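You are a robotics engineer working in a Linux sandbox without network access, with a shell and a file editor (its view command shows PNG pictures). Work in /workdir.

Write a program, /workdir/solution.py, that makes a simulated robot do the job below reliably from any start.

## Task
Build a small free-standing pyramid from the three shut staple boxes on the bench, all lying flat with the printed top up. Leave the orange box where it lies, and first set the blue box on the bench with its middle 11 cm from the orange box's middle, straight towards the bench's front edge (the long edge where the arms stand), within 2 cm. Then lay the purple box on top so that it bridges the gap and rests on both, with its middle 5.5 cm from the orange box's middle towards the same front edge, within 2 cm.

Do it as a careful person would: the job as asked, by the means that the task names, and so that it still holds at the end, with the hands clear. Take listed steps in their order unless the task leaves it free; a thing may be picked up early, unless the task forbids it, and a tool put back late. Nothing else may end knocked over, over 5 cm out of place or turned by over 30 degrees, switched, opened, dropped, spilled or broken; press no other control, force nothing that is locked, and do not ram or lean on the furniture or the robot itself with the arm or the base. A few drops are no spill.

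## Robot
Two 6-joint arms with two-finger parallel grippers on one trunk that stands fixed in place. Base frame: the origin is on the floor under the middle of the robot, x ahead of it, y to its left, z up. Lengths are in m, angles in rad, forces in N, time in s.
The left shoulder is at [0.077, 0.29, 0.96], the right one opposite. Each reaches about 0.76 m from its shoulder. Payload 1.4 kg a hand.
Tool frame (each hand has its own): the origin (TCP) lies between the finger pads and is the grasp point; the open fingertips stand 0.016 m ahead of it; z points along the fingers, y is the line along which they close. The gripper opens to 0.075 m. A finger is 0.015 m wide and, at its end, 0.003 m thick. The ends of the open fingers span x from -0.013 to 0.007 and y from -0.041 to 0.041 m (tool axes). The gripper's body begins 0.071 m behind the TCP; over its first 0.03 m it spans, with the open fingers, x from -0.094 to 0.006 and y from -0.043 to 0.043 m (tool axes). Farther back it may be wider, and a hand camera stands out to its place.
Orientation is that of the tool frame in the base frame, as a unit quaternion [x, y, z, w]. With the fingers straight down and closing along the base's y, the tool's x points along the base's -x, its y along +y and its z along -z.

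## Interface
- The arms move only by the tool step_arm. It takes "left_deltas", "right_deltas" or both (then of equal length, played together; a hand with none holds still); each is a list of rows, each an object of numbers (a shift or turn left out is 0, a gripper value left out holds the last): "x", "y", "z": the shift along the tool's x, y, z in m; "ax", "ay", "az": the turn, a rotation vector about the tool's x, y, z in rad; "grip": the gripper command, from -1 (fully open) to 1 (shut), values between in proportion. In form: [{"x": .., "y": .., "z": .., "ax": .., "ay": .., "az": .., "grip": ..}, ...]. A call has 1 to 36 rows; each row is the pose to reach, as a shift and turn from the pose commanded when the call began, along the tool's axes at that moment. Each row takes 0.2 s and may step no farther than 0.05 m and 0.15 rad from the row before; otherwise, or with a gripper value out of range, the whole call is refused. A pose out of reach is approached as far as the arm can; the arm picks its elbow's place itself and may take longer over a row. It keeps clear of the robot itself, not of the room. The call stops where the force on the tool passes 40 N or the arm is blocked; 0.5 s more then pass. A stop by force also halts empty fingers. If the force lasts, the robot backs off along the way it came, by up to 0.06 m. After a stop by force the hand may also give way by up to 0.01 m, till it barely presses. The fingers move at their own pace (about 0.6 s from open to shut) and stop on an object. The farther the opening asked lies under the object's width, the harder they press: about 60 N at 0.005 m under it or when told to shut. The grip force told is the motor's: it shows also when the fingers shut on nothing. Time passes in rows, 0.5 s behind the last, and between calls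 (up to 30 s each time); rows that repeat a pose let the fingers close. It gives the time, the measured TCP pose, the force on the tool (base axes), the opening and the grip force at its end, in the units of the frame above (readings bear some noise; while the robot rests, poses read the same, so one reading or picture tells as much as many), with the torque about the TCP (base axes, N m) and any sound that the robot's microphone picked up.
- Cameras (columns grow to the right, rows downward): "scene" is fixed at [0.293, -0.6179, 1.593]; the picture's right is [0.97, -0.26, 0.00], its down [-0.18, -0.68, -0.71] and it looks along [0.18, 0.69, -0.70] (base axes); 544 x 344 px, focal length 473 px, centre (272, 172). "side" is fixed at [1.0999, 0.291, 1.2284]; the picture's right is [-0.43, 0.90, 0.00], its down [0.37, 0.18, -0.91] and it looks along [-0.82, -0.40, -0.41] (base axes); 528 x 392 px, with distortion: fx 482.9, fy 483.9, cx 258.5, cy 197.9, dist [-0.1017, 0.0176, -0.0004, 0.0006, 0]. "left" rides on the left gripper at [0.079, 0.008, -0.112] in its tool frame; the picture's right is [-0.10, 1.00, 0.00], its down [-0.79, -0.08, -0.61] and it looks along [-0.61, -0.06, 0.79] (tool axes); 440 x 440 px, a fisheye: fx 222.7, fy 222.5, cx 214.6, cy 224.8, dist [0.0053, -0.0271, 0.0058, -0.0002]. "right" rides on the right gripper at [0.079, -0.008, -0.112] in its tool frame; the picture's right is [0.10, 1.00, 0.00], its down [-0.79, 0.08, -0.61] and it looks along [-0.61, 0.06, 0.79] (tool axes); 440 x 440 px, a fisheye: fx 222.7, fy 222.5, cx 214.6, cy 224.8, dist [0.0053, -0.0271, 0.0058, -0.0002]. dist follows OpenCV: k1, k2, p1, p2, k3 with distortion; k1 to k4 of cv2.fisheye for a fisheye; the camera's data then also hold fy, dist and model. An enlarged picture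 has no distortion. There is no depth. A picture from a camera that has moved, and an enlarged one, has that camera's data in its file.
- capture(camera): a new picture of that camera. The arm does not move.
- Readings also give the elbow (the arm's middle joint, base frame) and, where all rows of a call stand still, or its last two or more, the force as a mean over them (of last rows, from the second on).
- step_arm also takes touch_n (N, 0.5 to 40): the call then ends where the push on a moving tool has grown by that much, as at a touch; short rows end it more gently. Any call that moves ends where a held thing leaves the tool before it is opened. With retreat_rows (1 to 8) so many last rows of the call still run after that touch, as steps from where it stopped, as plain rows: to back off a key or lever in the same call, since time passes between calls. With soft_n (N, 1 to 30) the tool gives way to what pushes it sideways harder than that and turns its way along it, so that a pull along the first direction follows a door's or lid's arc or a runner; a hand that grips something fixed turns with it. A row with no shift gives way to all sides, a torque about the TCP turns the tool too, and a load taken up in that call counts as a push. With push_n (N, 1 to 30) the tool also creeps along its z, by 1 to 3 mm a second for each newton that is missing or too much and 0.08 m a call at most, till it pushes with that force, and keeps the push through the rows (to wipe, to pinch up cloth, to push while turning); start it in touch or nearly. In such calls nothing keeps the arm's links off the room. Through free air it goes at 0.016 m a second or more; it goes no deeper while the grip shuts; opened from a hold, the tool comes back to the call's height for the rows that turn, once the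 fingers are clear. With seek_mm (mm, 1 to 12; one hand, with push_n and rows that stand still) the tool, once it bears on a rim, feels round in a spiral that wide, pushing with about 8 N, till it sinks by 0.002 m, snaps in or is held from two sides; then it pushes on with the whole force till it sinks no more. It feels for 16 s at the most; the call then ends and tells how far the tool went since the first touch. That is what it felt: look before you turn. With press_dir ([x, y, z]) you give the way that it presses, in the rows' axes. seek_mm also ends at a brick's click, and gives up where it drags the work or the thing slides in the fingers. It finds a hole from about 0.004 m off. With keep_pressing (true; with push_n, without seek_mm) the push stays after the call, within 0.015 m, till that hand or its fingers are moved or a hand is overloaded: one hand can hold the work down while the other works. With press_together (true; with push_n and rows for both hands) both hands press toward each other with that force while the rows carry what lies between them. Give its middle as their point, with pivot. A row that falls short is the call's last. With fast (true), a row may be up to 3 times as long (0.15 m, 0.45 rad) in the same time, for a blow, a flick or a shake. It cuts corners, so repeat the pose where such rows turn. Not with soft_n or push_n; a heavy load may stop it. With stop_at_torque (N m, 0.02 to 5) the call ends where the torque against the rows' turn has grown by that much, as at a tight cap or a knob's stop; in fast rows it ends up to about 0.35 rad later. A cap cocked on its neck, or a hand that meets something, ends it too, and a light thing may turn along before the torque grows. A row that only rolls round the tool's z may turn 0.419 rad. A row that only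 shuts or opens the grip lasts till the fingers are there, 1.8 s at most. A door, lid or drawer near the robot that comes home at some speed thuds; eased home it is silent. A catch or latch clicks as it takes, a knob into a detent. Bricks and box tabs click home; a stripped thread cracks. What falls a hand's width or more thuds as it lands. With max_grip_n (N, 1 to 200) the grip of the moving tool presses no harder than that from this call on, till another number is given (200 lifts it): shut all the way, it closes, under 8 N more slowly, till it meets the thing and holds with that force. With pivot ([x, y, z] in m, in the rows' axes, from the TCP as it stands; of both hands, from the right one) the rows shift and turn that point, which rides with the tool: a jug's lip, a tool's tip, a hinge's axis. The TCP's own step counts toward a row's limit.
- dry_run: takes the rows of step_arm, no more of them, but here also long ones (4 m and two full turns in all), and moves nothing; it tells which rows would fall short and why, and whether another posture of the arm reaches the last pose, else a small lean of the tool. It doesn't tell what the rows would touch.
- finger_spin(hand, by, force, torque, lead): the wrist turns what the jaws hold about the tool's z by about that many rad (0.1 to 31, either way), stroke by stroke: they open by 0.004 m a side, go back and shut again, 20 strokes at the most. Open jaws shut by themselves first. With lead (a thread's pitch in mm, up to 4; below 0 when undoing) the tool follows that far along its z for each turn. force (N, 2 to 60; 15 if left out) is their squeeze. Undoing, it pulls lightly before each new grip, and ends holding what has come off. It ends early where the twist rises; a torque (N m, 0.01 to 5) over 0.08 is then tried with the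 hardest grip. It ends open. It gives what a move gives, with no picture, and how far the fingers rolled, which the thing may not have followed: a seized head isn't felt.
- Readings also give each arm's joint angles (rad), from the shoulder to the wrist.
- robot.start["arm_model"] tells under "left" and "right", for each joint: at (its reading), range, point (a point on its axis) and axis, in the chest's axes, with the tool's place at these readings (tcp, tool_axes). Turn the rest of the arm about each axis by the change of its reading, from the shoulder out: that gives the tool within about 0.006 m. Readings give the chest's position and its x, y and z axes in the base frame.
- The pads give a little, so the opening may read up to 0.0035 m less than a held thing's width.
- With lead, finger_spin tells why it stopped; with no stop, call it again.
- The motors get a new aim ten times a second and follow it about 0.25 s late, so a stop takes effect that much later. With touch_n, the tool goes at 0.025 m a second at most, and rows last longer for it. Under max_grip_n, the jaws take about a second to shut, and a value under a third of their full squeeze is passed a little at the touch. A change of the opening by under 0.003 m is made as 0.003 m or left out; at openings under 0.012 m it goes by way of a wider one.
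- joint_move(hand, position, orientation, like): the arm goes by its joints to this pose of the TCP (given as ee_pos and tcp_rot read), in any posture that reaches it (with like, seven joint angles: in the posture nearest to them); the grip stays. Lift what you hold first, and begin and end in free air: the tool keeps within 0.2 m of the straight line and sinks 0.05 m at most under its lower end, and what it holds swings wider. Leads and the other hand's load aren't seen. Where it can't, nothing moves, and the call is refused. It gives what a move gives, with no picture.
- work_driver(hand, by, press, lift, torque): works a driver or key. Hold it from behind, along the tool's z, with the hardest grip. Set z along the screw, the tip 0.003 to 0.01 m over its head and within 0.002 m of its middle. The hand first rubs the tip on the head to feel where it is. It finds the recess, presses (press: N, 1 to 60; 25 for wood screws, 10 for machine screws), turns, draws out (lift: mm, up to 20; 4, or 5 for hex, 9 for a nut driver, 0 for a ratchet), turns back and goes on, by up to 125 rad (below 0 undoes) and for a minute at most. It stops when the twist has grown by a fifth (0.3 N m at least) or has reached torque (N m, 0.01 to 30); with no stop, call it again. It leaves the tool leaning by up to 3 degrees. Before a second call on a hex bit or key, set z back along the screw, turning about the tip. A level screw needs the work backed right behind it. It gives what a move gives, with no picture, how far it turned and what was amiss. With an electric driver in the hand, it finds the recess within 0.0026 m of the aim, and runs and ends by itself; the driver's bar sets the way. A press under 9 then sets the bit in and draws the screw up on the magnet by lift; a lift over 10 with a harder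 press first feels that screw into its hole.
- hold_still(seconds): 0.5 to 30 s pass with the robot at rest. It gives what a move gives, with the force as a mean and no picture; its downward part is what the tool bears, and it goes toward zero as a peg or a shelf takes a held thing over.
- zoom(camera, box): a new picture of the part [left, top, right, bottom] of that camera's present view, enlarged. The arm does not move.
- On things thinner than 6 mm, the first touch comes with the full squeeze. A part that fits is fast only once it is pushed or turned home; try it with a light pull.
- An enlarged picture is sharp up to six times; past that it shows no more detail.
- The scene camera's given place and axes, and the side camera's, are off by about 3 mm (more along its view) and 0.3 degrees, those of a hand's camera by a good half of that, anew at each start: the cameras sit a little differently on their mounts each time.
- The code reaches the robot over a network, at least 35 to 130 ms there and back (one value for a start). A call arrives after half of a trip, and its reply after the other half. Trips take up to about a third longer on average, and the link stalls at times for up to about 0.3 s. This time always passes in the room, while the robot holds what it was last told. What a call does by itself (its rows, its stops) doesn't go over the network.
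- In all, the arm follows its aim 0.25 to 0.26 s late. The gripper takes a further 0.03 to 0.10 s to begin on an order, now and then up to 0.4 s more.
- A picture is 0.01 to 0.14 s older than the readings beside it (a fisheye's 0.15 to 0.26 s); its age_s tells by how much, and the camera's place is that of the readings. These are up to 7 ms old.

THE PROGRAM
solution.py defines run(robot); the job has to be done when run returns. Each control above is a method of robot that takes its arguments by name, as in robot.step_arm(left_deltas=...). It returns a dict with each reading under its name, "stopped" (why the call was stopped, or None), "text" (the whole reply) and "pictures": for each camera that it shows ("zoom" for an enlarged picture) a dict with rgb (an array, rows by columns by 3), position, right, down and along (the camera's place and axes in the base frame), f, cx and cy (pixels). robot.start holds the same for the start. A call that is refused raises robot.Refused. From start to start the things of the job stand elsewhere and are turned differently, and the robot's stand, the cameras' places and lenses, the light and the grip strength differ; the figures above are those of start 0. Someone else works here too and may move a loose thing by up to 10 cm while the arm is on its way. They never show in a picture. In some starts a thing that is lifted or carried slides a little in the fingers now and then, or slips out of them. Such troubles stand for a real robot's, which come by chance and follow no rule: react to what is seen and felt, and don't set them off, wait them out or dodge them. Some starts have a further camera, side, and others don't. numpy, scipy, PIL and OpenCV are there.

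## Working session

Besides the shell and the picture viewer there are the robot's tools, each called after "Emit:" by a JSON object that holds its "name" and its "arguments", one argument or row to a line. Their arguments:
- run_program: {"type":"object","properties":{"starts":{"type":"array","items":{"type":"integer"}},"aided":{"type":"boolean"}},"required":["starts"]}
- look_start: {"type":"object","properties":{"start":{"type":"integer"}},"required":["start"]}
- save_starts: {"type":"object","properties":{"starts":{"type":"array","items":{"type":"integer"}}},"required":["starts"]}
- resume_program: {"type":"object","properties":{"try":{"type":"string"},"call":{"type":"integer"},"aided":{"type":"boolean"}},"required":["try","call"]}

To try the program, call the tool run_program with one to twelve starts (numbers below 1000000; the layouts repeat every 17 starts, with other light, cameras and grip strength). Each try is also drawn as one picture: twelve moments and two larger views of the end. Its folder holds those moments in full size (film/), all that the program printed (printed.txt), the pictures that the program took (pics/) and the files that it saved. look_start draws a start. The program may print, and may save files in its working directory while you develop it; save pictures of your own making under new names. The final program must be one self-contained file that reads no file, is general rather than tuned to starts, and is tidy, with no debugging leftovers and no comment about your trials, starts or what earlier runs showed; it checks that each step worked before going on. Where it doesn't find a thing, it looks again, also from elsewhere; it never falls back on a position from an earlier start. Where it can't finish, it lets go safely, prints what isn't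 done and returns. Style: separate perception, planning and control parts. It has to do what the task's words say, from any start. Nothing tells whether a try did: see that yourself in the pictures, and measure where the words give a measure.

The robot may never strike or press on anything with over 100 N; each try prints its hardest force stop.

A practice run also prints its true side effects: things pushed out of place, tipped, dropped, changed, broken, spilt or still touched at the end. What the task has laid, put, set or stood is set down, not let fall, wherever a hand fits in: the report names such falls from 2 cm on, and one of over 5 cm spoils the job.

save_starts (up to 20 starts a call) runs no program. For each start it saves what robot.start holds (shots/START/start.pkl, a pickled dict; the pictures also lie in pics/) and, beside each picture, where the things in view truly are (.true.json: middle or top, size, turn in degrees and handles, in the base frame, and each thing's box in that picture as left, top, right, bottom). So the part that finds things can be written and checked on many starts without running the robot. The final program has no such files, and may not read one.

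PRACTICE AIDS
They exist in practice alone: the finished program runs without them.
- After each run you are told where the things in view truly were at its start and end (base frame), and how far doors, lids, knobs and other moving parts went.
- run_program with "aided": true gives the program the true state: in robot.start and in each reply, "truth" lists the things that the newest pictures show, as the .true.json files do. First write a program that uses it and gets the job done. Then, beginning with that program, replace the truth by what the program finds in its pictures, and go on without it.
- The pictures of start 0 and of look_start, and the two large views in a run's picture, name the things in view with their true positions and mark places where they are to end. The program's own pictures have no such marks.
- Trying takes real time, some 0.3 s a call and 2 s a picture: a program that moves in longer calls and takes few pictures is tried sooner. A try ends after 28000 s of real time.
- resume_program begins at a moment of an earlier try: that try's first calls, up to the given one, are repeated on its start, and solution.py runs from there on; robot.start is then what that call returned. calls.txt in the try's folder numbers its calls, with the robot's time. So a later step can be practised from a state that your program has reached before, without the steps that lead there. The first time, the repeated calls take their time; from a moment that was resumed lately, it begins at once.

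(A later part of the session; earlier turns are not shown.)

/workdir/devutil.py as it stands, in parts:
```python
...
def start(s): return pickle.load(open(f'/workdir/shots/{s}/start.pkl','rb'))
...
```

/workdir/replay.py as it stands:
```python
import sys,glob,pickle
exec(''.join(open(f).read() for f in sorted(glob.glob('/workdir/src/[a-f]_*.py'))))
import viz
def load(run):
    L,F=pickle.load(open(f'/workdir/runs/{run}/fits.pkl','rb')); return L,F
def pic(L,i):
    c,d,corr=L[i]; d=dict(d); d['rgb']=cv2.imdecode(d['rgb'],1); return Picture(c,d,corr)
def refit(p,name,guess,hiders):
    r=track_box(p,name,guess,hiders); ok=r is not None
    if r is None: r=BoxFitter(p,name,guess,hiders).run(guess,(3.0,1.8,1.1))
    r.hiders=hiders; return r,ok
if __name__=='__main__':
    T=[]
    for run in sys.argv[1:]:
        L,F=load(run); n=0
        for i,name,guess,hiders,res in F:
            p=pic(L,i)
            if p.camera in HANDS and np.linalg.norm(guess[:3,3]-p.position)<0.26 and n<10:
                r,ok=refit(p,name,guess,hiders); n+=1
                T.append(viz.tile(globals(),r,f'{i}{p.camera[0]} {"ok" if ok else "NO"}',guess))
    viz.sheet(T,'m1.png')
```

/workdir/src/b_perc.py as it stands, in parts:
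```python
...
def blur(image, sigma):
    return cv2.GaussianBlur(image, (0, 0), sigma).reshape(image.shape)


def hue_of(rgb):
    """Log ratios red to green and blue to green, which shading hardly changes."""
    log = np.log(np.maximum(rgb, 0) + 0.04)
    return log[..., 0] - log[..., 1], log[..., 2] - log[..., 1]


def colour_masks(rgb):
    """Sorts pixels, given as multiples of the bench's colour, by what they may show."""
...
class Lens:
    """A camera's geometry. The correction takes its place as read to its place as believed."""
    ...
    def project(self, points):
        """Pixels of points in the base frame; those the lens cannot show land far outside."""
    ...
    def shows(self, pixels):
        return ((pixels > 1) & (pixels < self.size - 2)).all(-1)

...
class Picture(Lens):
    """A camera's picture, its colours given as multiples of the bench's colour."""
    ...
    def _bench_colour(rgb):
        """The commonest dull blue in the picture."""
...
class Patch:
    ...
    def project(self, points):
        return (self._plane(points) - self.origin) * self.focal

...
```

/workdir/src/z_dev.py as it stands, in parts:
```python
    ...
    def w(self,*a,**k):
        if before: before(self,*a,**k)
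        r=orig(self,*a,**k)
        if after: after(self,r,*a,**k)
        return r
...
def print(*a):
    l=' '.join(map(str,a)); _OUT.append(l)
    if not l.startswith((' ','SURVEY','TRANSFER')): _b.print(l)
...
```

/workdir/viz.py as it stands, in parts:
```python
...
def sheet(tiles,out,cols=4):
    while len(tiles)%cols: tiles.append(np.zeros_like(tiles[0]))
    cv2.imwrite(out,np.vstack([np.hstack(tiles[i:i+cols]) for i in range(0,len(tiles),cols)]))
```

```bash
cd /workdir && export OMP_NUM_THREADS=1 OPENBLAS_NUM_THREADS=1; head -60 runs/011_start37/log.txt | cut -c1-230; cat t_rej.py; cat slides.py; python3 slides.py 011
```

```text
  LOOK sc:b(0.95,0.92,1.0) sc:o(0.94,0.88,0.9) sc:p(0.95,0.86,0.9) ri:o(0.93,0.70,1.0) le:p(0.92,0.78,1.0) le:o(0.86,0.56,0.8) le:b(0.96,0.87,0.9)
      blue [406.3 -374.6 796.9][-0.1 -0.0 0.0] lv 0
      orange [618.9 -99.8 797.0][0.1 -0.2 -0.3] lv 0
      purple [386.1 62.4 797.1][-0.0 0.0 -0.2] lv 0
      E l[4.6 -5.5 -3.2][1.2 -1.0 1.5] r[1.7 4.9 4.5][1.2 1.4 2.1]
SURVEY missing set() z 0.782 front [-1000.0 2.2 0.0] t 0.0 cpu 6
TRANSFER ('blue', 'right', 'lean 15', '[0.0 0.0 7.0]', np.False_, False)
  t8.4 l move->[421 118 1062] err [-0.5 -3.3 -7.6][-1.1 1.0 0.6] F[-4.9, 1.1, -5.5] el 1.33 op 0.075 gf 0.2  
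  t11.0 r move->[380 -374 901] err [1.8 -6.0 2.7][-0.4 0.4 0.7] F[-3.4, 0.7, -1.1] el 1.94 op 0.075 gf 0.2  
  LOOK sc:b(0.94,0.91,1.0) sc:o(0.95,0.91,1.0) sc:p(0.93,0.89,0.9) le:p(0.96,0.85,1.0) le:o(0.97,0.88,0.9) le:b(0.96,0.88,0.8)
      blue [408.3 -375.7 797.0][-0.1 0.0 0.1] lv 0
      orange [619.8 -100.3 797.1][-0.1 -0.1 0.1] lv 0
      purple [387.6 62.2 797.0][0.2 0.0 -0.1] lv 0
      E l[-0.9 -10.2 -5.4][-0.1 0.4 1.5]
  t14.5 r move->[408 -376 842] err [6.3 -3.8 5.1][-0.0 -0.9 -0.2] F[-0.2, -0.2, 2.1] el 1.95 op 0.075 gf 0.1  
  LOOK 
      E
  t15.8 r move->[415 -380 858] err [-3.4 1.6 -9.0][0.2 1.2 0.1] F[-1.5, -0.2, -2.4] el 1.94 op 0.075 gf 0.0 touch 
  t17.0 r move->[415 -380 860] err [-1.0 0.2 -1.6][0.0 0.2 -0.2] F[2.0, -0.7, -2.9] el 1.93 op 0.075 gf 0.0 touch 
  t18.3 r move->[415 -380 869] err [-0.6 -0.5 0.1][0.0 -0.3 -0.2] F[1.1, -0.1, -1.4] el 1.92 op 0.075 gf 0.2 touch 
  t19.4 r move->[415 -380 878] err [0.4 -0.1 1.9][-0.1 0.0 0.1] F[-0.7, 0.8, -1.5] el 1.88 op 0.075 gf 0.0 touch 
  crept, left -2.9
  t21.0 r move->[397 -379 976] err [-1.4 2.6 -2.9][-0.1 0.2 -0.0] F[0.2, -0.1, -1.6] el 1.68 op 0.075 gf 0.1  
Trouble: the blue box is not under the hand
  LOOK sc:b(0.94,0.92,1.0) sc:o(0.93,0.88,1.0) sc:p(0.95,0.88,0.9) ri:o(0.95,0.76,1.0) le:p(0.96,0.88,1.0) le:o(0.97,0.85,0.9) le:b(0.98,0.84,0.8)
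      blue [407.0 -377.0 797.0][-0.1 0.1 0.3] lv 0
      orange [618.5 -101.3 797.1][-0.0 -0.1 -0.1] lv 0
      purple [385.9 61.3 797.0][0.2 0.0 -0.0] lv 0
      E l[-4.0 -10.3 -2.2][0.2 0.4 1.7] r[5.3 4.1 5.4][-2.0 2.6 2.4]
SURVEY missing set() z 0.782 front [-1000.0 2.2 0.0] t 21.0 cpu 8
TRANSFER ('blue', 'right', 'lean 10', '[0.0 0.0 7.0]', np.False_, False)
  t23.4 l move->[420 117 1062] err [-1.0 -2.7 -1.1][-0.2 0.4 -0.1] F[4.0, -1.3, 1.4] el 1.31 op 0.075 gf 0.1  
  t24.8 r move->[390 -377 902] err [6.9 0.6 8.8][-0.5 -1.3 0.3] F[-3.0, 1.1, -0.2] el 1.83 op 0.075 gf 0.1  
  LOOK sc:b(0.94,0.91,1.0) sc:o(0.96,0.91,0.9) sc:p(0.94,0.89,0.9) le:p(0.96,0.87,1.0) le:o(0.97,0.88,0.9) le:b(0.96,0.87,0.8)
      blue [407.2 -376.4 796.9][-0.1 0.1 0.4] lv 0
      orange [618.5 -100.2 797.0][-0.1 -0.0 0.3] lv 0
      purple [386.4 60.8 797.1][0.1 -0.1 0.2] lv 0
      E l[-1.6 -12.0 -0.6][0.3 1.1 1.6]
  t27.9 r move->[407 -376 842] err [1.9 0.4 2.1][-0.3 -0.4 0.3] F[0.1, -1.3, 1.7] el 1.92 op 0.075 gf 0.1  
  LOOK 
      E
  t29.2 r move->[409 -376 855] err [-6.5 1.7 -9.9][0.4 1.5 -0.1] F[-0.7, -0.1, -1.2] el 1.91 op 0.075 gf 0.0 touch 
  t30.5 r move->[409 -376 856] err [0.2 -0.1 -0.9][0.4 0.2 -0.2] F[0.3, 0.2, -2.3] el 1.88 op 0.075 gf 0.1 touch 
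  t31.7 r move->[409 -376 866] err [0.1 -0.6 -0.6][0.2 -0.2 -0.2] F[-3.3, 1.0, -2.7] el 1.87 op 0.075 gf 0.1 touch 
  t32.9 r move->[409 -376 875] err [-0.0 0.2 -0.1][0.0 -0.2 -0.1] F[0.1, -0.5, -2.0] el 1.85 op 0.075 gf 0.1 touch 
  crept, left -0.9
  t34.4 r move->[397 -376 974] err [-3.8 0.3 0.5][0.1 0.6 0.1] F[-0.2, 0.1, -1.8] el 1.60 op 0.075 gf 0.0  
Trouble: the blue box is not under the hand
  LOOK sc:b(0.94,0.92,1.0) sc:o(0.93,0.88,1.0) sc:p(0.95,0.89,0.9) ri:o(0.79,0.59,1.0) le:p(0.96,0.87,1.0) le:o(0.97,0.85,0.9) le:b(0.97,0.83,0.8)
      blue [408.5 -377.0 797.0][-0.1 0.1 0.3] lv 0
      orange [620.1 -101.3 797.1][-0.0 -0.1 0.1] lv 0
      purple [387.7 60.7 797.0][0.1 -0.0 0.1] lv 0
      E l[-2.0 -11.5 -0.1][0.3 0.7 1.6] r[4.5 4.1 10.0][-2.3 2.4 2.3]
SURVEY missing set() z 0.782 front [-1000.0 2.2 0.0] t 34.4 cpu 11
TRANSFER ('blue', 'right', 'lean 20', '[0.0 0.0 7.0]', np.False_, False)
  t37.6 l move->[422 117 1062] err [1.1 -0.1 2.8][-0.1 -0.3 -0.1] F[4.6, -3.5, 2.8] el 1.32 op 0.075 gf 0.0  
  t39.2 r move->[375 -377 898] err [4.7 0.8 3.9][-0.9 -0.5 -0.5] F[5.3, -1.8, 0.1] el 2.10 op 0.075 gf 0.0  
  LOOK ri:o(0.80,0.61,1.0) sc:b(0.93,0.91,1.0) sc:o(0.95,0.92,1.0) sc:p(0.94,0.88,0.9) le:p(0.96,0.87,0.9) le:o(0.97,0.88,0.9) le:b(0.96,0.88,0.8)
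      blue [408.3 -376.4 796.9][-0.1 0.1 0.2] lv 0
      orange [619.9 -100.3 797.0][-0.1 -0.1 0.2] lv 0
import sys
from replay import *
import replay
def work(run):
    L,F=load(run); out=[]; T=[]; n=0
    for i,name,guess,hiders,res in F:
        n+=1
        if res is not None: continue
        p=pic(L,i)
        if p.shows(p.project(transform(guess, CORNERS))).sum() < 4: continue
        rs=[BoxFitter(p,name,guess,hiders).run(guess,s) for s in ((3,1.8,1.1),(1.5,1.1))]
        if max(r.seen for r in rs)<0.25: continue
        out.append(f'{run[9:]} {i}{p.camera[:2]} {name[0]} d{np.linalg.norm(guess[:3,3]-p.position):.2f} '+' | '.join(f'm{r.match:.2f} l{r.lettering:.2f} c{r.colour:.2f} s{r.seen:.2f} {np.linalg.norm(difference(r.pose,guess)[:3])*1000:3.0f}mm {np.linalg.norm(difference(r.pose,guess)[3:])/DEG:2.0f}d' for r in rs))
        r=rs[1]; r.hiders=hiders; T.append(viz.tile(vars(replay),r,f'{run[9:]} {i}{p.camera[:2]}',guess,T=130))
    return out,T,n
if __name__=='__main__':
    from multiprocessing import Pool
    runs=[d[5:] for a in sys.argv[1:] for d in sorted(glob.glob(f'runs/{a}*'))]
    R=Pool(2).map(work,runs)
    print('\n'.join(l for o,_,_ in R for l in o)); print(sum(n for *_,n in R),'fits')
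    viz.sheet([t for _,T,_ in R for t in T][:60],'m1.png',5)
import sys,re,glob
for d in sorted(sum((glob.glob(f'runs/{a}*') for a in sys.argv[1:]),[])):
    L=open(d+'/log.txt').read().split('\n'); held=False; out=[]; seq=[]
    for l in L:
        if l.startswith('TRANSFER'): out.append(re.sub(r"[',()]|np.False_|False",'',l[9:]))
        if l.startswith('  shut'): held=True; seq=[]; out.append('gf'+l.split()[2])
        m=re.search(r'in . tool \[(.*?)\].{0,4} lean (\S+)',l)
        if m and held and 'lv None' in l: seq.append('('+' '.join(str(round(float(v))) for v in m[1].split())+' '+str(round(float(m[2])))+')')
        if l.startswith('  open') and held: held=False; out.append(seq[0]+seq[-1] if seq else '')
        if 'NOTE' in l or not l.startswith((' ','SURVEY','TRANSFER','Done')) and l: out.append('<'+l.strip()[:70]+'>')
    els=[float(x) for x in re.findall(r' el (\S+)',' '.join(L))]
    print(d[5:],'minel',min(els),' '.join(out))
011_start31 minel 1.06 blue right lean 25 [0.0 0.0 7.0]   gf10.6 (0 -2 7 25)(0 -2 7 25) purple left lean 45 [-20.0 0.0 7.0]   gf10.6 (-18 -2 4 45)(-20 -3 5 46)
011_start32 minel 1.03 blue right lean 40 [0.0 0.0 7.0]   gf6.3 (-1 0 8 40)(1 0 10 39) purple left lean 15 [0.0 0.0 7.0]   gf11.7 (-2 -1 3 16)(-2 0 4 16)
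011_start33 minel 1.03 blue left lean 0 [0.0 0.0 7.0]   gf10.0 (-2 0 6 -1)(-2 0 6 -2) purple left lean 10 [0.0 0.0 7.0]   gf7.7 (1 6 3 12)(1 6 1 13)
011_start35 minel 1.21 blue left lean 30 [0.0 0.0 7.0]   gf11.1 (-1 0 3 29)(-2 0 4 30) purple left lean 40 [0.0 0.0 7.0]   gf7.2 (-2 0 4 41)(0 -1 5 41)
011_start37 minel 1.18 blue right lean 15 [0.0 0.0 7.0]   <Trouble: the blue box is not under the hand> blue right lean 10 [0.0 0.0 7.0]   <Trouble: the blue box is not under the hand> blue right lean 20 [0.0 0.0 7.0]   <Trouble: the blue box is not under the hand> blue right lean 10 [0.0 0.0 7.0]   <Trouble: the blue box is not under the hand> blue right lean 25 [0.0 0.0 7.0]   <Trouble: the blue box is not under the hand> blue right lean 15 [0.0 0.0 7.0]   <Trouble: the blue box is not under the hand> blue right lean 30 [0.0 0.0 7.0]   <Trouble: the blue box is not under the hand> blue right lean 5 [-20.0 0.0 7.0]   <Trouble: the blue box is not under the hand> blue right lean 20 [0.0 0.0 7.0]   <Trouble: the blue box is not under the hand> blue right lean 10 [0.0 0.0 7.0]   <Trouble: the blue box is not under the hand> blue right lean 35 [0.0 0.0 7.0]   <Trouble: the blue box is not under the hand> blue right lean 25 [0.0 0.0 7.0]   <Trouble: the blue box is not under the hand> blue right lean 15 [0.0 0.0 7.0]   <Trouble: the blue box is not under the hand> blue right lean 40 [0.0 0.0 7.0]   <Trouble: the blue box is not under the hand> <Not done: the blue box is not seen to lie in its place.> <Not done: the purple box is not seen to lie in its place.>
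011_start38 minel 1.0 blue right lean 0 [0.0 0.0 7.0]   gf10.8 (-2 1 7 -2)(-1 0 7 -2) purple right lean 15 [0.0 0.0 7.0]   gf6.9 (2 0 7 16)(2 1 6 16)
011_start39 minel 0.83 blue right lean 5 [0.0 0.0 7.0]   gf10.2 (-3 1 4 4)(-3 1 4 4) purple left lean 5 [0.0 0.0 7.0]   gf10.4 (-2 1 6 4)(0 2 6 6)
011_start40 minel 0.86 blue right lean 0 [0.0 0.0 7.0]   gf11.3 (1 1 10 -1)(1 2 9 0) purple right lean 0 [0.0 0.0 7.0]   gf7.4 (-3 2 9 -2)(0 4 10 0)
011_start41 minel 0.78 blue right lean 0 [0.0 0.0 7.0]   gf11.1 (-3 0 5 -2)(-3 0 5 -2) purple left lean 40 [0.0 0.0 7.0]   gf10.7 (0 0 5 40)(0 0 6 41)
011_start42 minel 0.85 blue left lean 5 [0.0 0.0 7.0]   gf11.3 (-2 2 4 4)(-2 2 4 4) purple left lean 0 [0.0 0.0 7.0]   gf7.5 (-4 2 6 -1)(0 6 1 1)
```

```bash
cd /workdir && export OMP_NUM_THREADS=1 OPENBLAS_NUM_THREADS=1; cat replay.py; cat viz.py | head -40; ls runs/011_start37/pics | head -20; cat > t3.py <<'E'
from replay import *
L,F=load('011_start37')
ims=[]
for i in range(len(L)):
    if L[i][0]=='right' and len(ims)<4:
        p=pic(L,i); im=cv2.imdecode(L[i][1]['rgb'],1)
        m=colour_masks(blur(p.rgb,1.0)); v=np.zeros_like(im)
        for k,c in dict(orange=(255,128,0),blue=(0,200,255),purple=(200,0,255),bench=(60,60,120),gripper=(0,120,0)).items(): v[m[k]]=c
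        print(i,Picture._bench_colour(blur(im.astype(np.float32)/128,1.5)))
        ims.append(np.vstack([im,v]))
cv2.imwrite('m1.png',np.hstack(ims)[...,::-1])
E
python3 t3.py
```

```text
import sys,glob,pickle
exec(''.join(open(f).read() for f in sorted(glob.glob('/workdir/src/[a-f]_*.py'))))
import viz
def load(run):
    L,F=pickle.load(open(f'/workdir/runs/{run}/fits.pkl','rb')); return L,F
def pic(L,i):
    c,d,corr=L[i]; d=dict(d); d['rgb']=cv2.imdecode(d['rgb'],1); return Picture(c,d,corr)
def refit(p,name,guess,hiders):
    r=track_box(p,name,guess,hiders); ok=r is not None
    if r is None: r=BoxFitter(p,name,guess,hiders).run(guess,(3.0,1.8,1.1))
    r.hiders=hiders; return r,ok
if __name__=='__main__':
    T=[]
    for run in sys.argv[1:]:
        L,F=load(run); n=0
        for i,name,guess,hiders,res in F:
            p=pic(L,i)
            if p.camera in HANDS and np.linalg.norm(guess[:3,3]-p.position)<0.26 and n<10:
                r,ok=refit(p,name,guess,hiders); n+=1
                T.append(viz.tile(globals(),r,f'{i}{p.camera[0]} {"ok" if ok else "NO"}',guess))
    viz.sheet(T,'m1.png')
import numpy as np,cv2
def tile(G,s,label='',guess=None,T=190):
    """observed patch with outline | model, hidden pixels in green"""
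    f=G['BoxFitter'](s.picture,s.name,s.pose if guess is None else guess,getattr(s,'hiders',()))
    out=f._compare(f._paint_shares(s.pose)[0],0.6); model=out[0]
    inv=np.linalg.inv(f.CHANNELS.T)
    o=np.clip(f.patch.rgb*[85,95,130],0,255).astype(np.uint8); m=np.clip((model@inv)*[85,95,130],0,255).astype(np.uint8)
    m[f.free==0]=(0,70,0)
    k=T/max(o.shape[:2]); o=cv2.resize(o,None,fx=k,fy=k,interpolation=cv2.INTER_CUBIC); m=cv2.resize(m,None,fx=k,fy=k)
    for p in f.patch.project(G['transform'](s.pose,G['CORNERS'])): cv2.circle(o,tuple(np.int32((p+.5)*k)),1,(255,255,0),-1)
    t=np.zeros((T+12,2*T,3),np.uint8); t[12:12+o.shape[0],:o.shape[1]]=o; t[12:12+o.shape[0],T:T+o.shape[1]]=m
    cv2.putText(t,f'{label} {s.name} m{s.match:.2f} l{s.lettering:.2f} c{s.colour:.2f} s{s.seen:.2f}',(2,10),0,0.4,(255,255,255),1)
    return t[...,::-1]
def sheet(tiles,out,cols=4):
    while len(tiles)%cols: tiles.append(np.zeros_like(tiles[0]))
    cv2.imwrite(out,np.vstack([np.hstack(tiles[i:i+cols]) for i in range(0,len(tiles),cols)]))
000_left.json
000_left.png
000_right.json
000_right.png
000_scene.json
000_scene.png
000_side.json
000_side.png
001_scene.json
001_scene.png
002_right.json
002_right.png
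003_left.json
003_left.png
007_right.json
007_right.png
008_zoom.json
008_zoom.png
009_zoom.json
009_zoom.png
1 [0.8681277 1.0273114 1.1425287]
3 [0.8910173 1.085567  1.2045592]
6 [0.74442565 0.9073768  1.0070177 ]
8 [0.8886806 1.1053221 1.2375093]
```

View /workdir/m1.png

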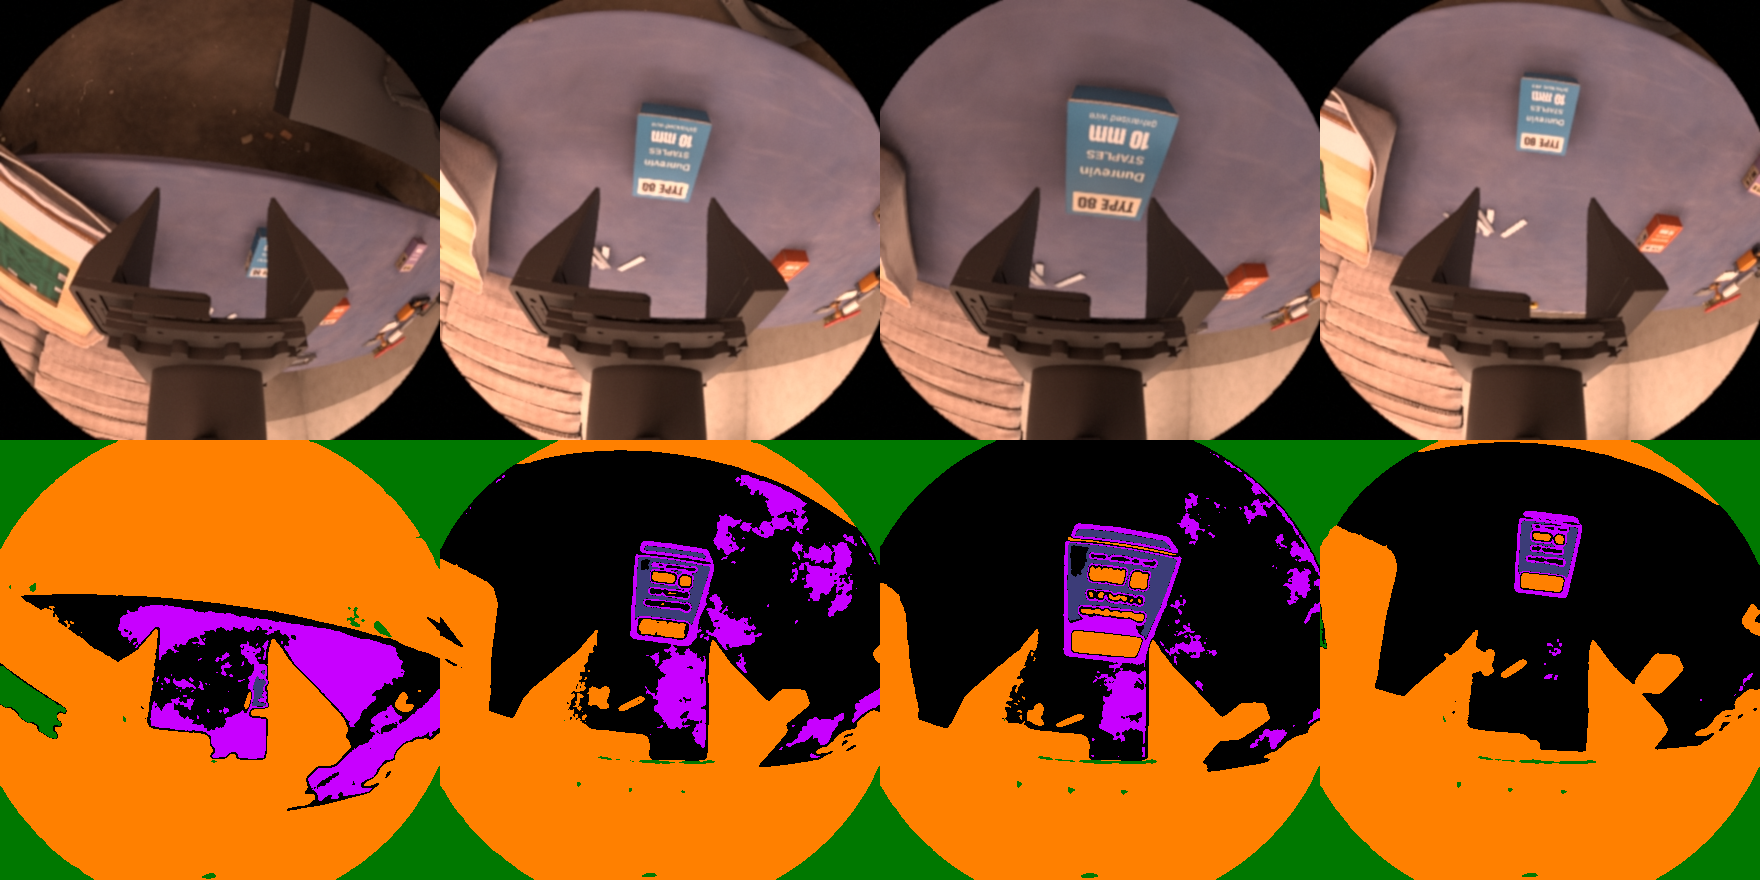

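Emit:
{"name": "save_starts", "arguments": {
  "starts": [37,101,102,103,104,105,106,107,108,109,110,111,112,113,114,115,116,117,118,119]
}}

```text
shots/37: start.pkl, pics/000_scene.true.json, pics/000_right.true.json, pics/000_left.true.json, pics/000_side.true.json
shots/101: start.pkl, pics/000_scene.true.json, pics/000_right.true.json, pics/000_left.true.json, pics/000_side.true.json
shots/102: start.pkl, pics/000_scene.true.json, pics/000_right.true.json, pics/000_left.true.json, pics/000_side.true.json
shots/103: start.pkl, pics/000_scene.true.json, pics/000_right.true.json, pics/000_left.true.json, pics/000_side.true.json
shots/104: start.pkl, pics/000_scene.true.json, pics/000_right.true.json, pics/000_left.true.json, pics/000_side.true.json
shots/105: start.pkl, pics/000_scene.true.json, pics/000_right.true.json, pics/000_left.true.json, pics/000_side.true.json
shots/106: start.pkl, pics/000_scene.true.json, pics/000_right.true.json, pics/000_left.true.json, pics/000_side.true.json
shots/107: start.pkl, pics/000_scene.true.json, pics/000_right.true.json, pics/000_left.true.json, pics/000_side.true.json
shots/108: start.pkl, pics/000_scene.true.json, pics/000_right.true.json, pics/000_left.true.json, pics/000_side.true.json
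shots/109: start.pkl, pics/000_scene.true.json, pics/000_right.true.json, pics/000_left.true.json, pics/000_side.true.json
shots/110: start.pkl, pics/000_scene.true.json, pics/000_right.true.json, pics/000_left.true.json, pics/000_side.true.json
shots/111: start.pkl, pics/000_scene.true.json, pics/000_right.true.json, pics/000_left.true.json, pics/000_side.true.json
shots/112: start.pkl, pics/000_scene.true.json, pics/000_right.true.json, pics/000_left.true.json, pics/000_side.true.json
shots/113: start.pkl, pics/000_scene.true.json, pics/000_right.true.json, pics/000_left.true.json, pics/000_side.true.json
shots/114: start.pkl, pics/000_scene.true.json, pics/000_right.true.json, pics/000_left.true.json, pics/000_side.true.json
shots/115: start.pkl, pics/000_scene.true.json, pics/000_right.true.json, pics/000_left.true.json, pics/000_side.true.json
shots/116: start.pkl, pics/000_scene.true.json, pics/000_right.true.json, pics/000_left.true.json, pics/000_side.true.json
shots/117: start.pkl, pics/000_scene.true.json, pics/000_right.true.json, pics/000_left.true.json, pics/000_side.true.json
shots/118: start.pkl, pics/000_scene.true.json, pics/000_right.true.json, pics/000_left.true.json, pics/000_side.true.json
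shots/119: start.pkl, pics/000_scene.true.json, pics/000_right.true.json, pics/000_left.true.json, pics/000_side.true.json
```

Emit:
{"name": "save_starts", "arguments": {
  "starts": [120,121,122,123,124,125,126,127,128,129,130,131,132,133,134,135,136,137,138,139]
}}

```text
shots/120: start.pkl, pics/000_scene.true.json, pics/000_right.true.json, pics/000_left.true.json, pics/000_side.true.json
shots/121: start.pkl, pics/000_scene.true.json, pics/000_right.true.json, pics/000_left.true.json, pics/000_side.true.json
shots/122: start.pkl, pics/000_scene.true.json, pics/000_right.true.json, pics/000_left.true.json, pics/000_side.true.json
shots/123: start.pkl, pics/000_scene.true.json, pics/000_right.true.json, pics/000_left.true.json, pics/000_side.true.json
shots/124: start.pkl, pics/000_scene.true.json, pics/000_right.true.json, pics/000_left.true.json, pics/000_side.true.json
shots/125: start.pkl, pics/000_scene.true.json, pics/000_right.true.json, pics/000_left.true.json, pics/000_side.true.json
shots/126: start.pkl, pics/000_scene.true.json, pics/000_right.true.json, pics/000_left.true.json, pics/000_side.true.json
shots/127: start.pkl, pics/000_scene.true.json, pics/000_right.true.json, pics/000_left.true.json, pics/000_side.true.json
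shots/128: start.pkl, pics/000_scene.true.json, pics/000_right.true.json, pics/000_left.true.json, pics/000_side.true.json
shots/129: start.pkl, pics/000_scene.true.json, pics/000_right.true.json, pics/000_left.true.json, pics/000_side.true.json
shots/130: start.pkl, pics/000_scene.true.json, pics/000_right.true.json, pics/000_left.true.json, pics/000_side.true.json
shots/131: start.pkl, pics/000_scene.true.json, pics/000_right.true.json, pics/000_left.true.json, pics/000_side.true.json
shots/132: start.pkl, pics/000_scene.true.json, pics/000_right.true.json, pics/000_left.true.json, pics/000_side.true.json
shots/133: start.pkl, pics/000_scene.true.json, pics/000_right.true.json, pics/000_left.true.json, pics/000_side.true.json
shots/134: start.pkl, pics/000_scene.true.json, pics/000_right.true.json, pics/000_left.true.json, pics/000_side.true.json
shots/135: start.pkl, pics/000_scene.true.json, pics/000_right.true.json, pics/000_left.true.json, pics/000_side.true.json
shots/136: start.pkl, pics/000_scene.true.json, pics/000_right.true.json, pics/000_left.true.json, pics/000_side.true.json
shots/137: start.pkl, pics/000_scene.true.json, pics/000_right.true.json, pics/000_left.true.json, pics/000_side.true.json
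shots/138: start.pkl, pics/000_scene.true.json, pics/000_right.true.json, pics/000_left.true.json, pics/000_side.true.json
shots/139: start.pkl, pics/000_scene.true.json, pics/000_right.true.json, pics/000_left.true.json, pics/000_side.true.json
```

Emit:
{"name": "save_starts", "arguments": {
  "starts": [140,141,142,143,144,145,146,147,148,149,150,151,152,153,154,155,156,157,158,159]
}}

```text
shots/140: start.pkl, pics/000_scene.true.json, pics/000_right.true.json, pics/000_left.true.json, pics/000_side.true.json
shots/141: start.pkl, pics/000_scene.true.json, pics/000_right.true.json, pics/000_left.true.json, pics/000_side.true.json
shots/142: start.pkl, pics/000_scene.true.json, pics/000_right.true.json, pics/000_left.true.json, pics/000_side.true.json
shots/143: start.pkl, pics/000_scene.true.json, pics/000_right.true.json, pics/000_left.true.json, pics/000_side.true.json
shots/144: start.pkl, pics/000_scene.true.json, pics/000_right.true.json, pics/000_left.true.json, pics/000_side.true.json
shots/145: start.pkl, pics/000_scene.true.json, pics/000_right.true.json, pics/000_left.true.json, pics/000_side.true.json
shots/146: start.pkl, pics/000_scene.true.json, pics/000_right.true.json, pics/000_left.true.json, pics/000_side.true.json
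shots/147: start.pkl, pics/000_scene.true.json, pics/000_right.true.json, pics/000_left.true.json, pics/000_side.true.json
shots/148: start.pkl, pics/000_scene.true.json, pics/000_right.true.json, pics/000_left.true.json, pics/000_side.true.json
shots/149: start.pkl, pics/000_scene.true.json, pics/000_right.true.json, pics/000_left.true.json, pics/000_side.true.json
shots/150: start.pkl, pics/000_scene.true.json, pics/000_right.true.json, pics/000_left.true.json, pics/000_side.true.json
shots/151: start.pkl, pics/000_scene.true.json, pics/000_right.true.json, pics/000_left.true.json, pics/000_side.true.json
shots/152: start.pkl, pics/000_scene.true.json, pics/000_right.true.json, pics/000_left.true.json, pics/000_side.true.json
shots/153: start.pkl, pics/000_scene.true.json, pics/000_right.true.json, pics/000_left.true.json, pics/000_side.true.json
shots/154: start.pkl, pics/000_scene.true.json, pics/000_right.true.json, pics/000_left.true.json, pics/000_side.true.json
shots/155: start.pkl, pics/000_scene.true.json, pics/000_right.true.json, pics/000_left.true.json, pics/000_side.true.json
shots/156: start.pkl, pics/000_scene.true.json, pics/000_right.true.json, pics/000_left.true.json, pics/000_side.true.json
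shots/157: start.pkl, pics/000_scene.true.json, pics/000_right.true.json, pics/000_left.true.json, pics/000_side.true.json
shots/158: start.pkl, pics/000_scene.true.json, pics/000_right.true.json, pics/000_left.true.json, pics/000_side.true.json
shots/159: start.pkl, pics/000_scene.true.json, pics/000_right.true.json, pics/000_left.true.json, pics/000_side.true.json
```

Emit:
{"name": "save_starts", "arguments": {
  "starts": [160,161,162,163,164,165,166,167,168,169,170,171,172,173,174,175,176,177,178,179]
}}

```text
shots/160: start.pkl, pics/000_scene.true.json, pics/000_right.true.json, pics/000_left.true.json, pics/000_side.true.json
shots/161: start.pkl, pics/000_scene.true.json, pics/000_right.true.json, pics/000_left.true.json, pics/000_side.true.json
shots/162: start.pkl, pics/000_scene.true.json, pics/000_right.true.json, pics/000_left.true.json, pics/000_side.true.json
shots/163: start.pkl, pics/000_scene.true.json, pics/000_right.true.json, pics/000_left.true.json, pics/000_side.true.json
shots/164: start.pkl, pics/000_scene.true.json, pics/000_right.true.json, pics/000_left.true.json, pics/000_side.true.json
shots/165: start.pkl, pics/000_scene.true.json, pics/000_right.true.json, pics/000_left.true.json, pics/000_side.true.json
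shots/166: start.pkl, pics/000_scene.true.json, pics/000_right.true.json, pics/000_left.true.json, pics/000_side.true.json
shots/167: start.pkl, pics/000_scene.true.json, pics/000_right.true.json, pics/000_left.true.json, pics/000_side.true.json
shots/168: start.pkl, pics/000_scene.true.json, pics/000_right.true.json, pics/000_left.true.json, pics/000_side.true.json
shots/169: start.pkl, pics/000_scene.true.json, pics/000_right.true.json, pics/000_left.true.json, pics/000_side.true.json
shots/170: start.pkl, pics/000_scene.true.json, pics/000_right.true.json, pics/000_left.true.json, pics/000_side.true.json
shots/171: start.pkl, pics/000_scene.true.json, pics/000_right.true.json, pics/000_left.true.json, pics/000_side.true.json
shots/172: start.pkl, pics/000_scene.true.json, pics/000_right.true.json, pics/000_left.true.json, pics/000_side.true.json
shots/173: start.pkl, pics/000_scene.true.json, pics/000_right.true.json, pics/000_left.true.json, pics/000_side.true.json
shots/174: start.pkl, pics/000_scene.true.json, pics/000_right.true.json, pics/000_left.true.json, pics/000_side.true.json
shots/175: start.pkl, pics/000_scene.true.json, pics/000_right.true.json, pics/000_left.true.json, pics/000_side.true.json
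shots/176: start.pkl, pics/000_scene.true.json, pics/000_right.true.json, pics/000_left.true.json, pics/000_side.true.json
shots/177: start.pkl, pics/000_scene.true.json, pics/000_right.true.json, pics/000_left.true.json, pics/000_side.true.json
shots/178: start.pkl, pics/000_scene.true.json, pics/000_right.true.json, pics/000_left.true.json, pics/000_side.true.json
shots/179: start.pkl, pics/000_scene.true.json, pics/000_right.true.json, pics/000_left.true.json, pics/000_side.true.json
```

```bash
cd /workdir && ls shots | wc -l; cat t_perc.py devutil.py ed.py
```

```text
119
import sys,time
exec(open('src/a_head.py').read()+open('src/b_perc.py').read())
from devutil import truth,start
np.set_printoptions(precision=1,suppress=True,linewidth=200)
def job(s):
    d=start(s);T=truth(s);out=[]
    for c,data in d['pictures'].items():
        p=Picture(c,data)
        sp=[.03,.03,.01,2*DEG,2*DEG,.3] if c in('scene','side') else [.03,.03,.03,5*DEG,5*DEG,.3]
        for n in NAMES:
            t=time.time(); r=search_box(p,n,0.795); t=time.time()-t
            vis=p.shows(p.project(T[n]+CORNERS)).mean()
            if r is None: out.append((s,c,n,vis,None,0,0,t,0,0))
            else: out.append((s,c,n,vis,difference(r.pose,make_pose(T[n]))*np.r_[[1000]*3,[1/DEG]*3],r.match,r.seen,t,r.lettering,r.colour))
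    return out
if __name__=='__main__':
    from multiprocessing import Pool
    cv2.setNumThreads(1)
    R=sum(Pool(2).map(job,range(int(sys.argv[1]),int(sys.argv[2]))),[])
    import pickle;pickle.dump(R,open('R.pkl','wb'))
    if len(sys.argv)>3:
        for r in R: print(*r[:3],'%.1f'%r[3],r[4],'m %.2f seen %.2f t %.2f'%r[5:8])
    for c in('scene','side','left','right'):
        rr=[r for r in R if r[1]==c and r[3]>0.45]; e=np.array([r[4] for r in rr if r[4] is not None])
        print(c,len(e),'/',len(rr),'med',np.median(e,0),'p90',np.percentile(abs(e),90,0),'max',abs(e).max(0),'match',np.percentile([r[5] for r in rr if r[5]],[0,10,50])*100,'t %.2f'%np.mean([r[7] for r in rr]))
        if c in('scene','side'): print('  missed',[(r[0],r[2],r[3]) for r in rr if r[4] is None])
    bad=lambda r:abs(r[4][:3]).max()>(95 if r[1] in('left','right') else 20) or abs(r[4][3:]).max()>(9 if r[1] in('left','right') else 3)
    ok=np.array([(r[5],r[8],r[9],r[6]) for r in R if r[4] is not None and not bad(r)])
    print('true: match,letter,colour,seen pct',(np.percentile(ok,[0,1,5,50],0)*100).round().T.tolist())
    for r in R:
        if r[4] is not None and bad(r): print('FALSE',*r[:3],r[4],'m %.2f l %.2f c %.2f s %.2f'%(r[5],r[8],r[9],r[6]))
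import pickle,json,numpy as np,cv2
def truth(s):
    B=sorted([t['centre'] for t in json.load(open(f'/workdir/shots/{s%17}/pics/000_scene.true.json'))['things'] if t['name']=='stock staple box'],key=lambda c:c[1])
    return dict(zip(('blue','orange','purple'),map(np.array,B)))
def start(s): return pickle.load(open(f'/workdir/shots/{s}/start.pkl','rb'))
def proj(p,X):
    R=np.array([p['right'],p['down'],p['along']]); c=(X-p['position'])@R.T
    m=p.get('model'); d=p.get('dist')
    if m=='fisheye':
        r=np.hypot(c[...,0],c[...,1]); th=np.arctan2(r,c[...,2]); s=th*(1+d[0]*th**2+d[1]*th**4+d[2]*th**6+d[3]*th**8)/r
        x,y=c[...,0]*s,c[...,1]*s
    else:
        x,y=c[...,0]/c[...,2],c[...,1]/c[...,2]
        if m=='radial':
            r2=x*x+y*y;k=1+d[0]*r2+d[1]*r2**2; x,y=x*k,y*k
    return np.stack([p['f']*x+p['cx'],p.get('fy',p['f'])*y+p['cy']],-1)
def sub(p,old,new):
    s=open(p).read(); assert s.count(old)==1,(p,old,s.count(old)); open(p,'w').write(s.replace(old,new))
def between(p,a,b,new):
    s=open(p).read(); i=s.index(a); j=s.index(b,i) if b else len(s); open(p,'w').write(s[:i]+new+s[j:])
```

```bash
cd /workdir && export OMP_NUM_THREADS=1 OPENBLAS_NUM_THREADS=1; cat > t_col.py <<'E'
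from replay import *
from devutil import truth,start
import os
S=sorted(map(int,os.listdir('shots')))
def geo(data):
    L=Lens(data); rgb=blur(np.asarray(data['rgb'],np.float32)[...,:3]/128,1.5)
    x,y=np.meshgrid(np.arange(.3,.7,.008),np.arange(-.4,.4,.008))
    px=L.project(np.dstack([x,y,np.full_like(x,.78)])); px=np.int32(px[L.shows(px)])
    c=rgb[px[:,1],px[:,0]]; red,blue=hue_of(c); w=np.minimum(c.mean(-1),1.0)**2
    H,a,b=np.histogram2d(red,blue,bins=100,range=[[-1,1],[-1,1]],weights=w)
    H=blur(H,2.0); i,j=np.unravel_index(H.argmax(),H.shape)
    near=np.hypot(red-a[i]-.01,blue-b[j]-.01)<0.08
    return np.median(c[near],0),len(c),w[near].sum()/w.sum()
R={}
for s in S:
    for c,data in start(s)['pictures'].items():
        g,n,f=geo(data); o=Picture._bench_colour(blur(np.asarray(data['rgb'],np.float32)[...,:3]/128,1.5))
        R[s,c]=(*hue_of(g),g.mean(),n,f,*hue_of(o))
        if np.hypot(R[s,c][0]-R[s,c][5],R[s,c][1]-R[s,c][6])>0.04: print(s,c,np.round(R[s,c],2))
np.set_printoptions(precision=2,suppress=True,linewidth=200)
for c in ('scene','side','left','right'):
    a=np.array([v for k,v in R.items() if k[1]==c]); print(c,len(a)); print(np.percentile(a[:,:5],[0,2,10,50,90,98,100],0).T)
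K=list(R); A=np.array([R[k] for k in K])
ims=[]
for col in (0,1,2):
    o=np.argsort(A[:,col])
    for i in (*o[:3],*o[-3:]):
        im=cv2.resize(np.asarray(start(K[i][0])['pictures'][K[i][1]]['rgb'])[...,:3],(290,250)); cv2.putText(im,f'{K[i]} {A[i,:3]}',(2,12),0,.4,(255,255,0)); ims.append(im[...,::-1])
viz.sheet(ims,'m1.png',6)
E
python3 t_col.py
```

```text
37 right [ 2.200e-01  5.000e-02  9.300e-01  4.483e+03  8.200e-01 -1.700e-01
  1.000e-01]
150 side [-1.00e-01  5.10e-01  1.08e+00  4.40e+03  8.50e-01 -2.00e-02  3.10e-01]
scene 119
[[  -0.18   -0.11   -0.09   -0.04   -0.01    0.02    0.04]
 [   0.13    0.13    0.15    0.19    0.24    0.26    0.32]
 [   0.73    0.85    0.96    1.17    1.37    1.48    1.54]
 [1988.   2171.88 2646.   3808.   4931.4  5000.   5000.  ]
 [   0.6     0.67    0.83    0.89    0.92    0.93    0.93]]
side 119
[[  -0.13   -0.12   -0.09   -0.04   -0.      0.03    0.08]
 [   0.08    0.11    0.14    0.19    0.24    0.28    0.51]
 [   0.8     0.87    0.94    1.12    1.3     1.48    1.61]
 [2488.   2706.92 3266.2  4495.   5000.   5000.   5000.  ]
 [   0.71    0.78    0.82    0.88    0.91    0.93    0.95]]
left 119
[[  -0.14   -0.12   -0.09   -0.05   -0.      0.01    0.02]
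 [   0.11    0.14    0.16    0.21    0.25    0.27    0.27]
 [   0.68    0.74    0.83    0.95    1.07    1.2     1.34]
 [3904.   4153.16 4666.4  4972.   5000.   5000.   5000.  ]
 [   0.79    0.79    0.82    0.86    0.89    0.91    0.92]]
right 119
[[  -0.13   -0.11   -0.09   -0.04   -0.      0.02    0.22]
 [   0.05    0.13    0.16    0.21    0.25    0.29    0.3 ]
 [   0.67    0.71    0.77    0.9     1.04    1.12    1.14]
 [4381.   4394.72 4434.   4852.   5000.   5000.   5000.  ]
 [   0.75    0.76    0.79    0.84    0.89    0.9     0.91]]
```

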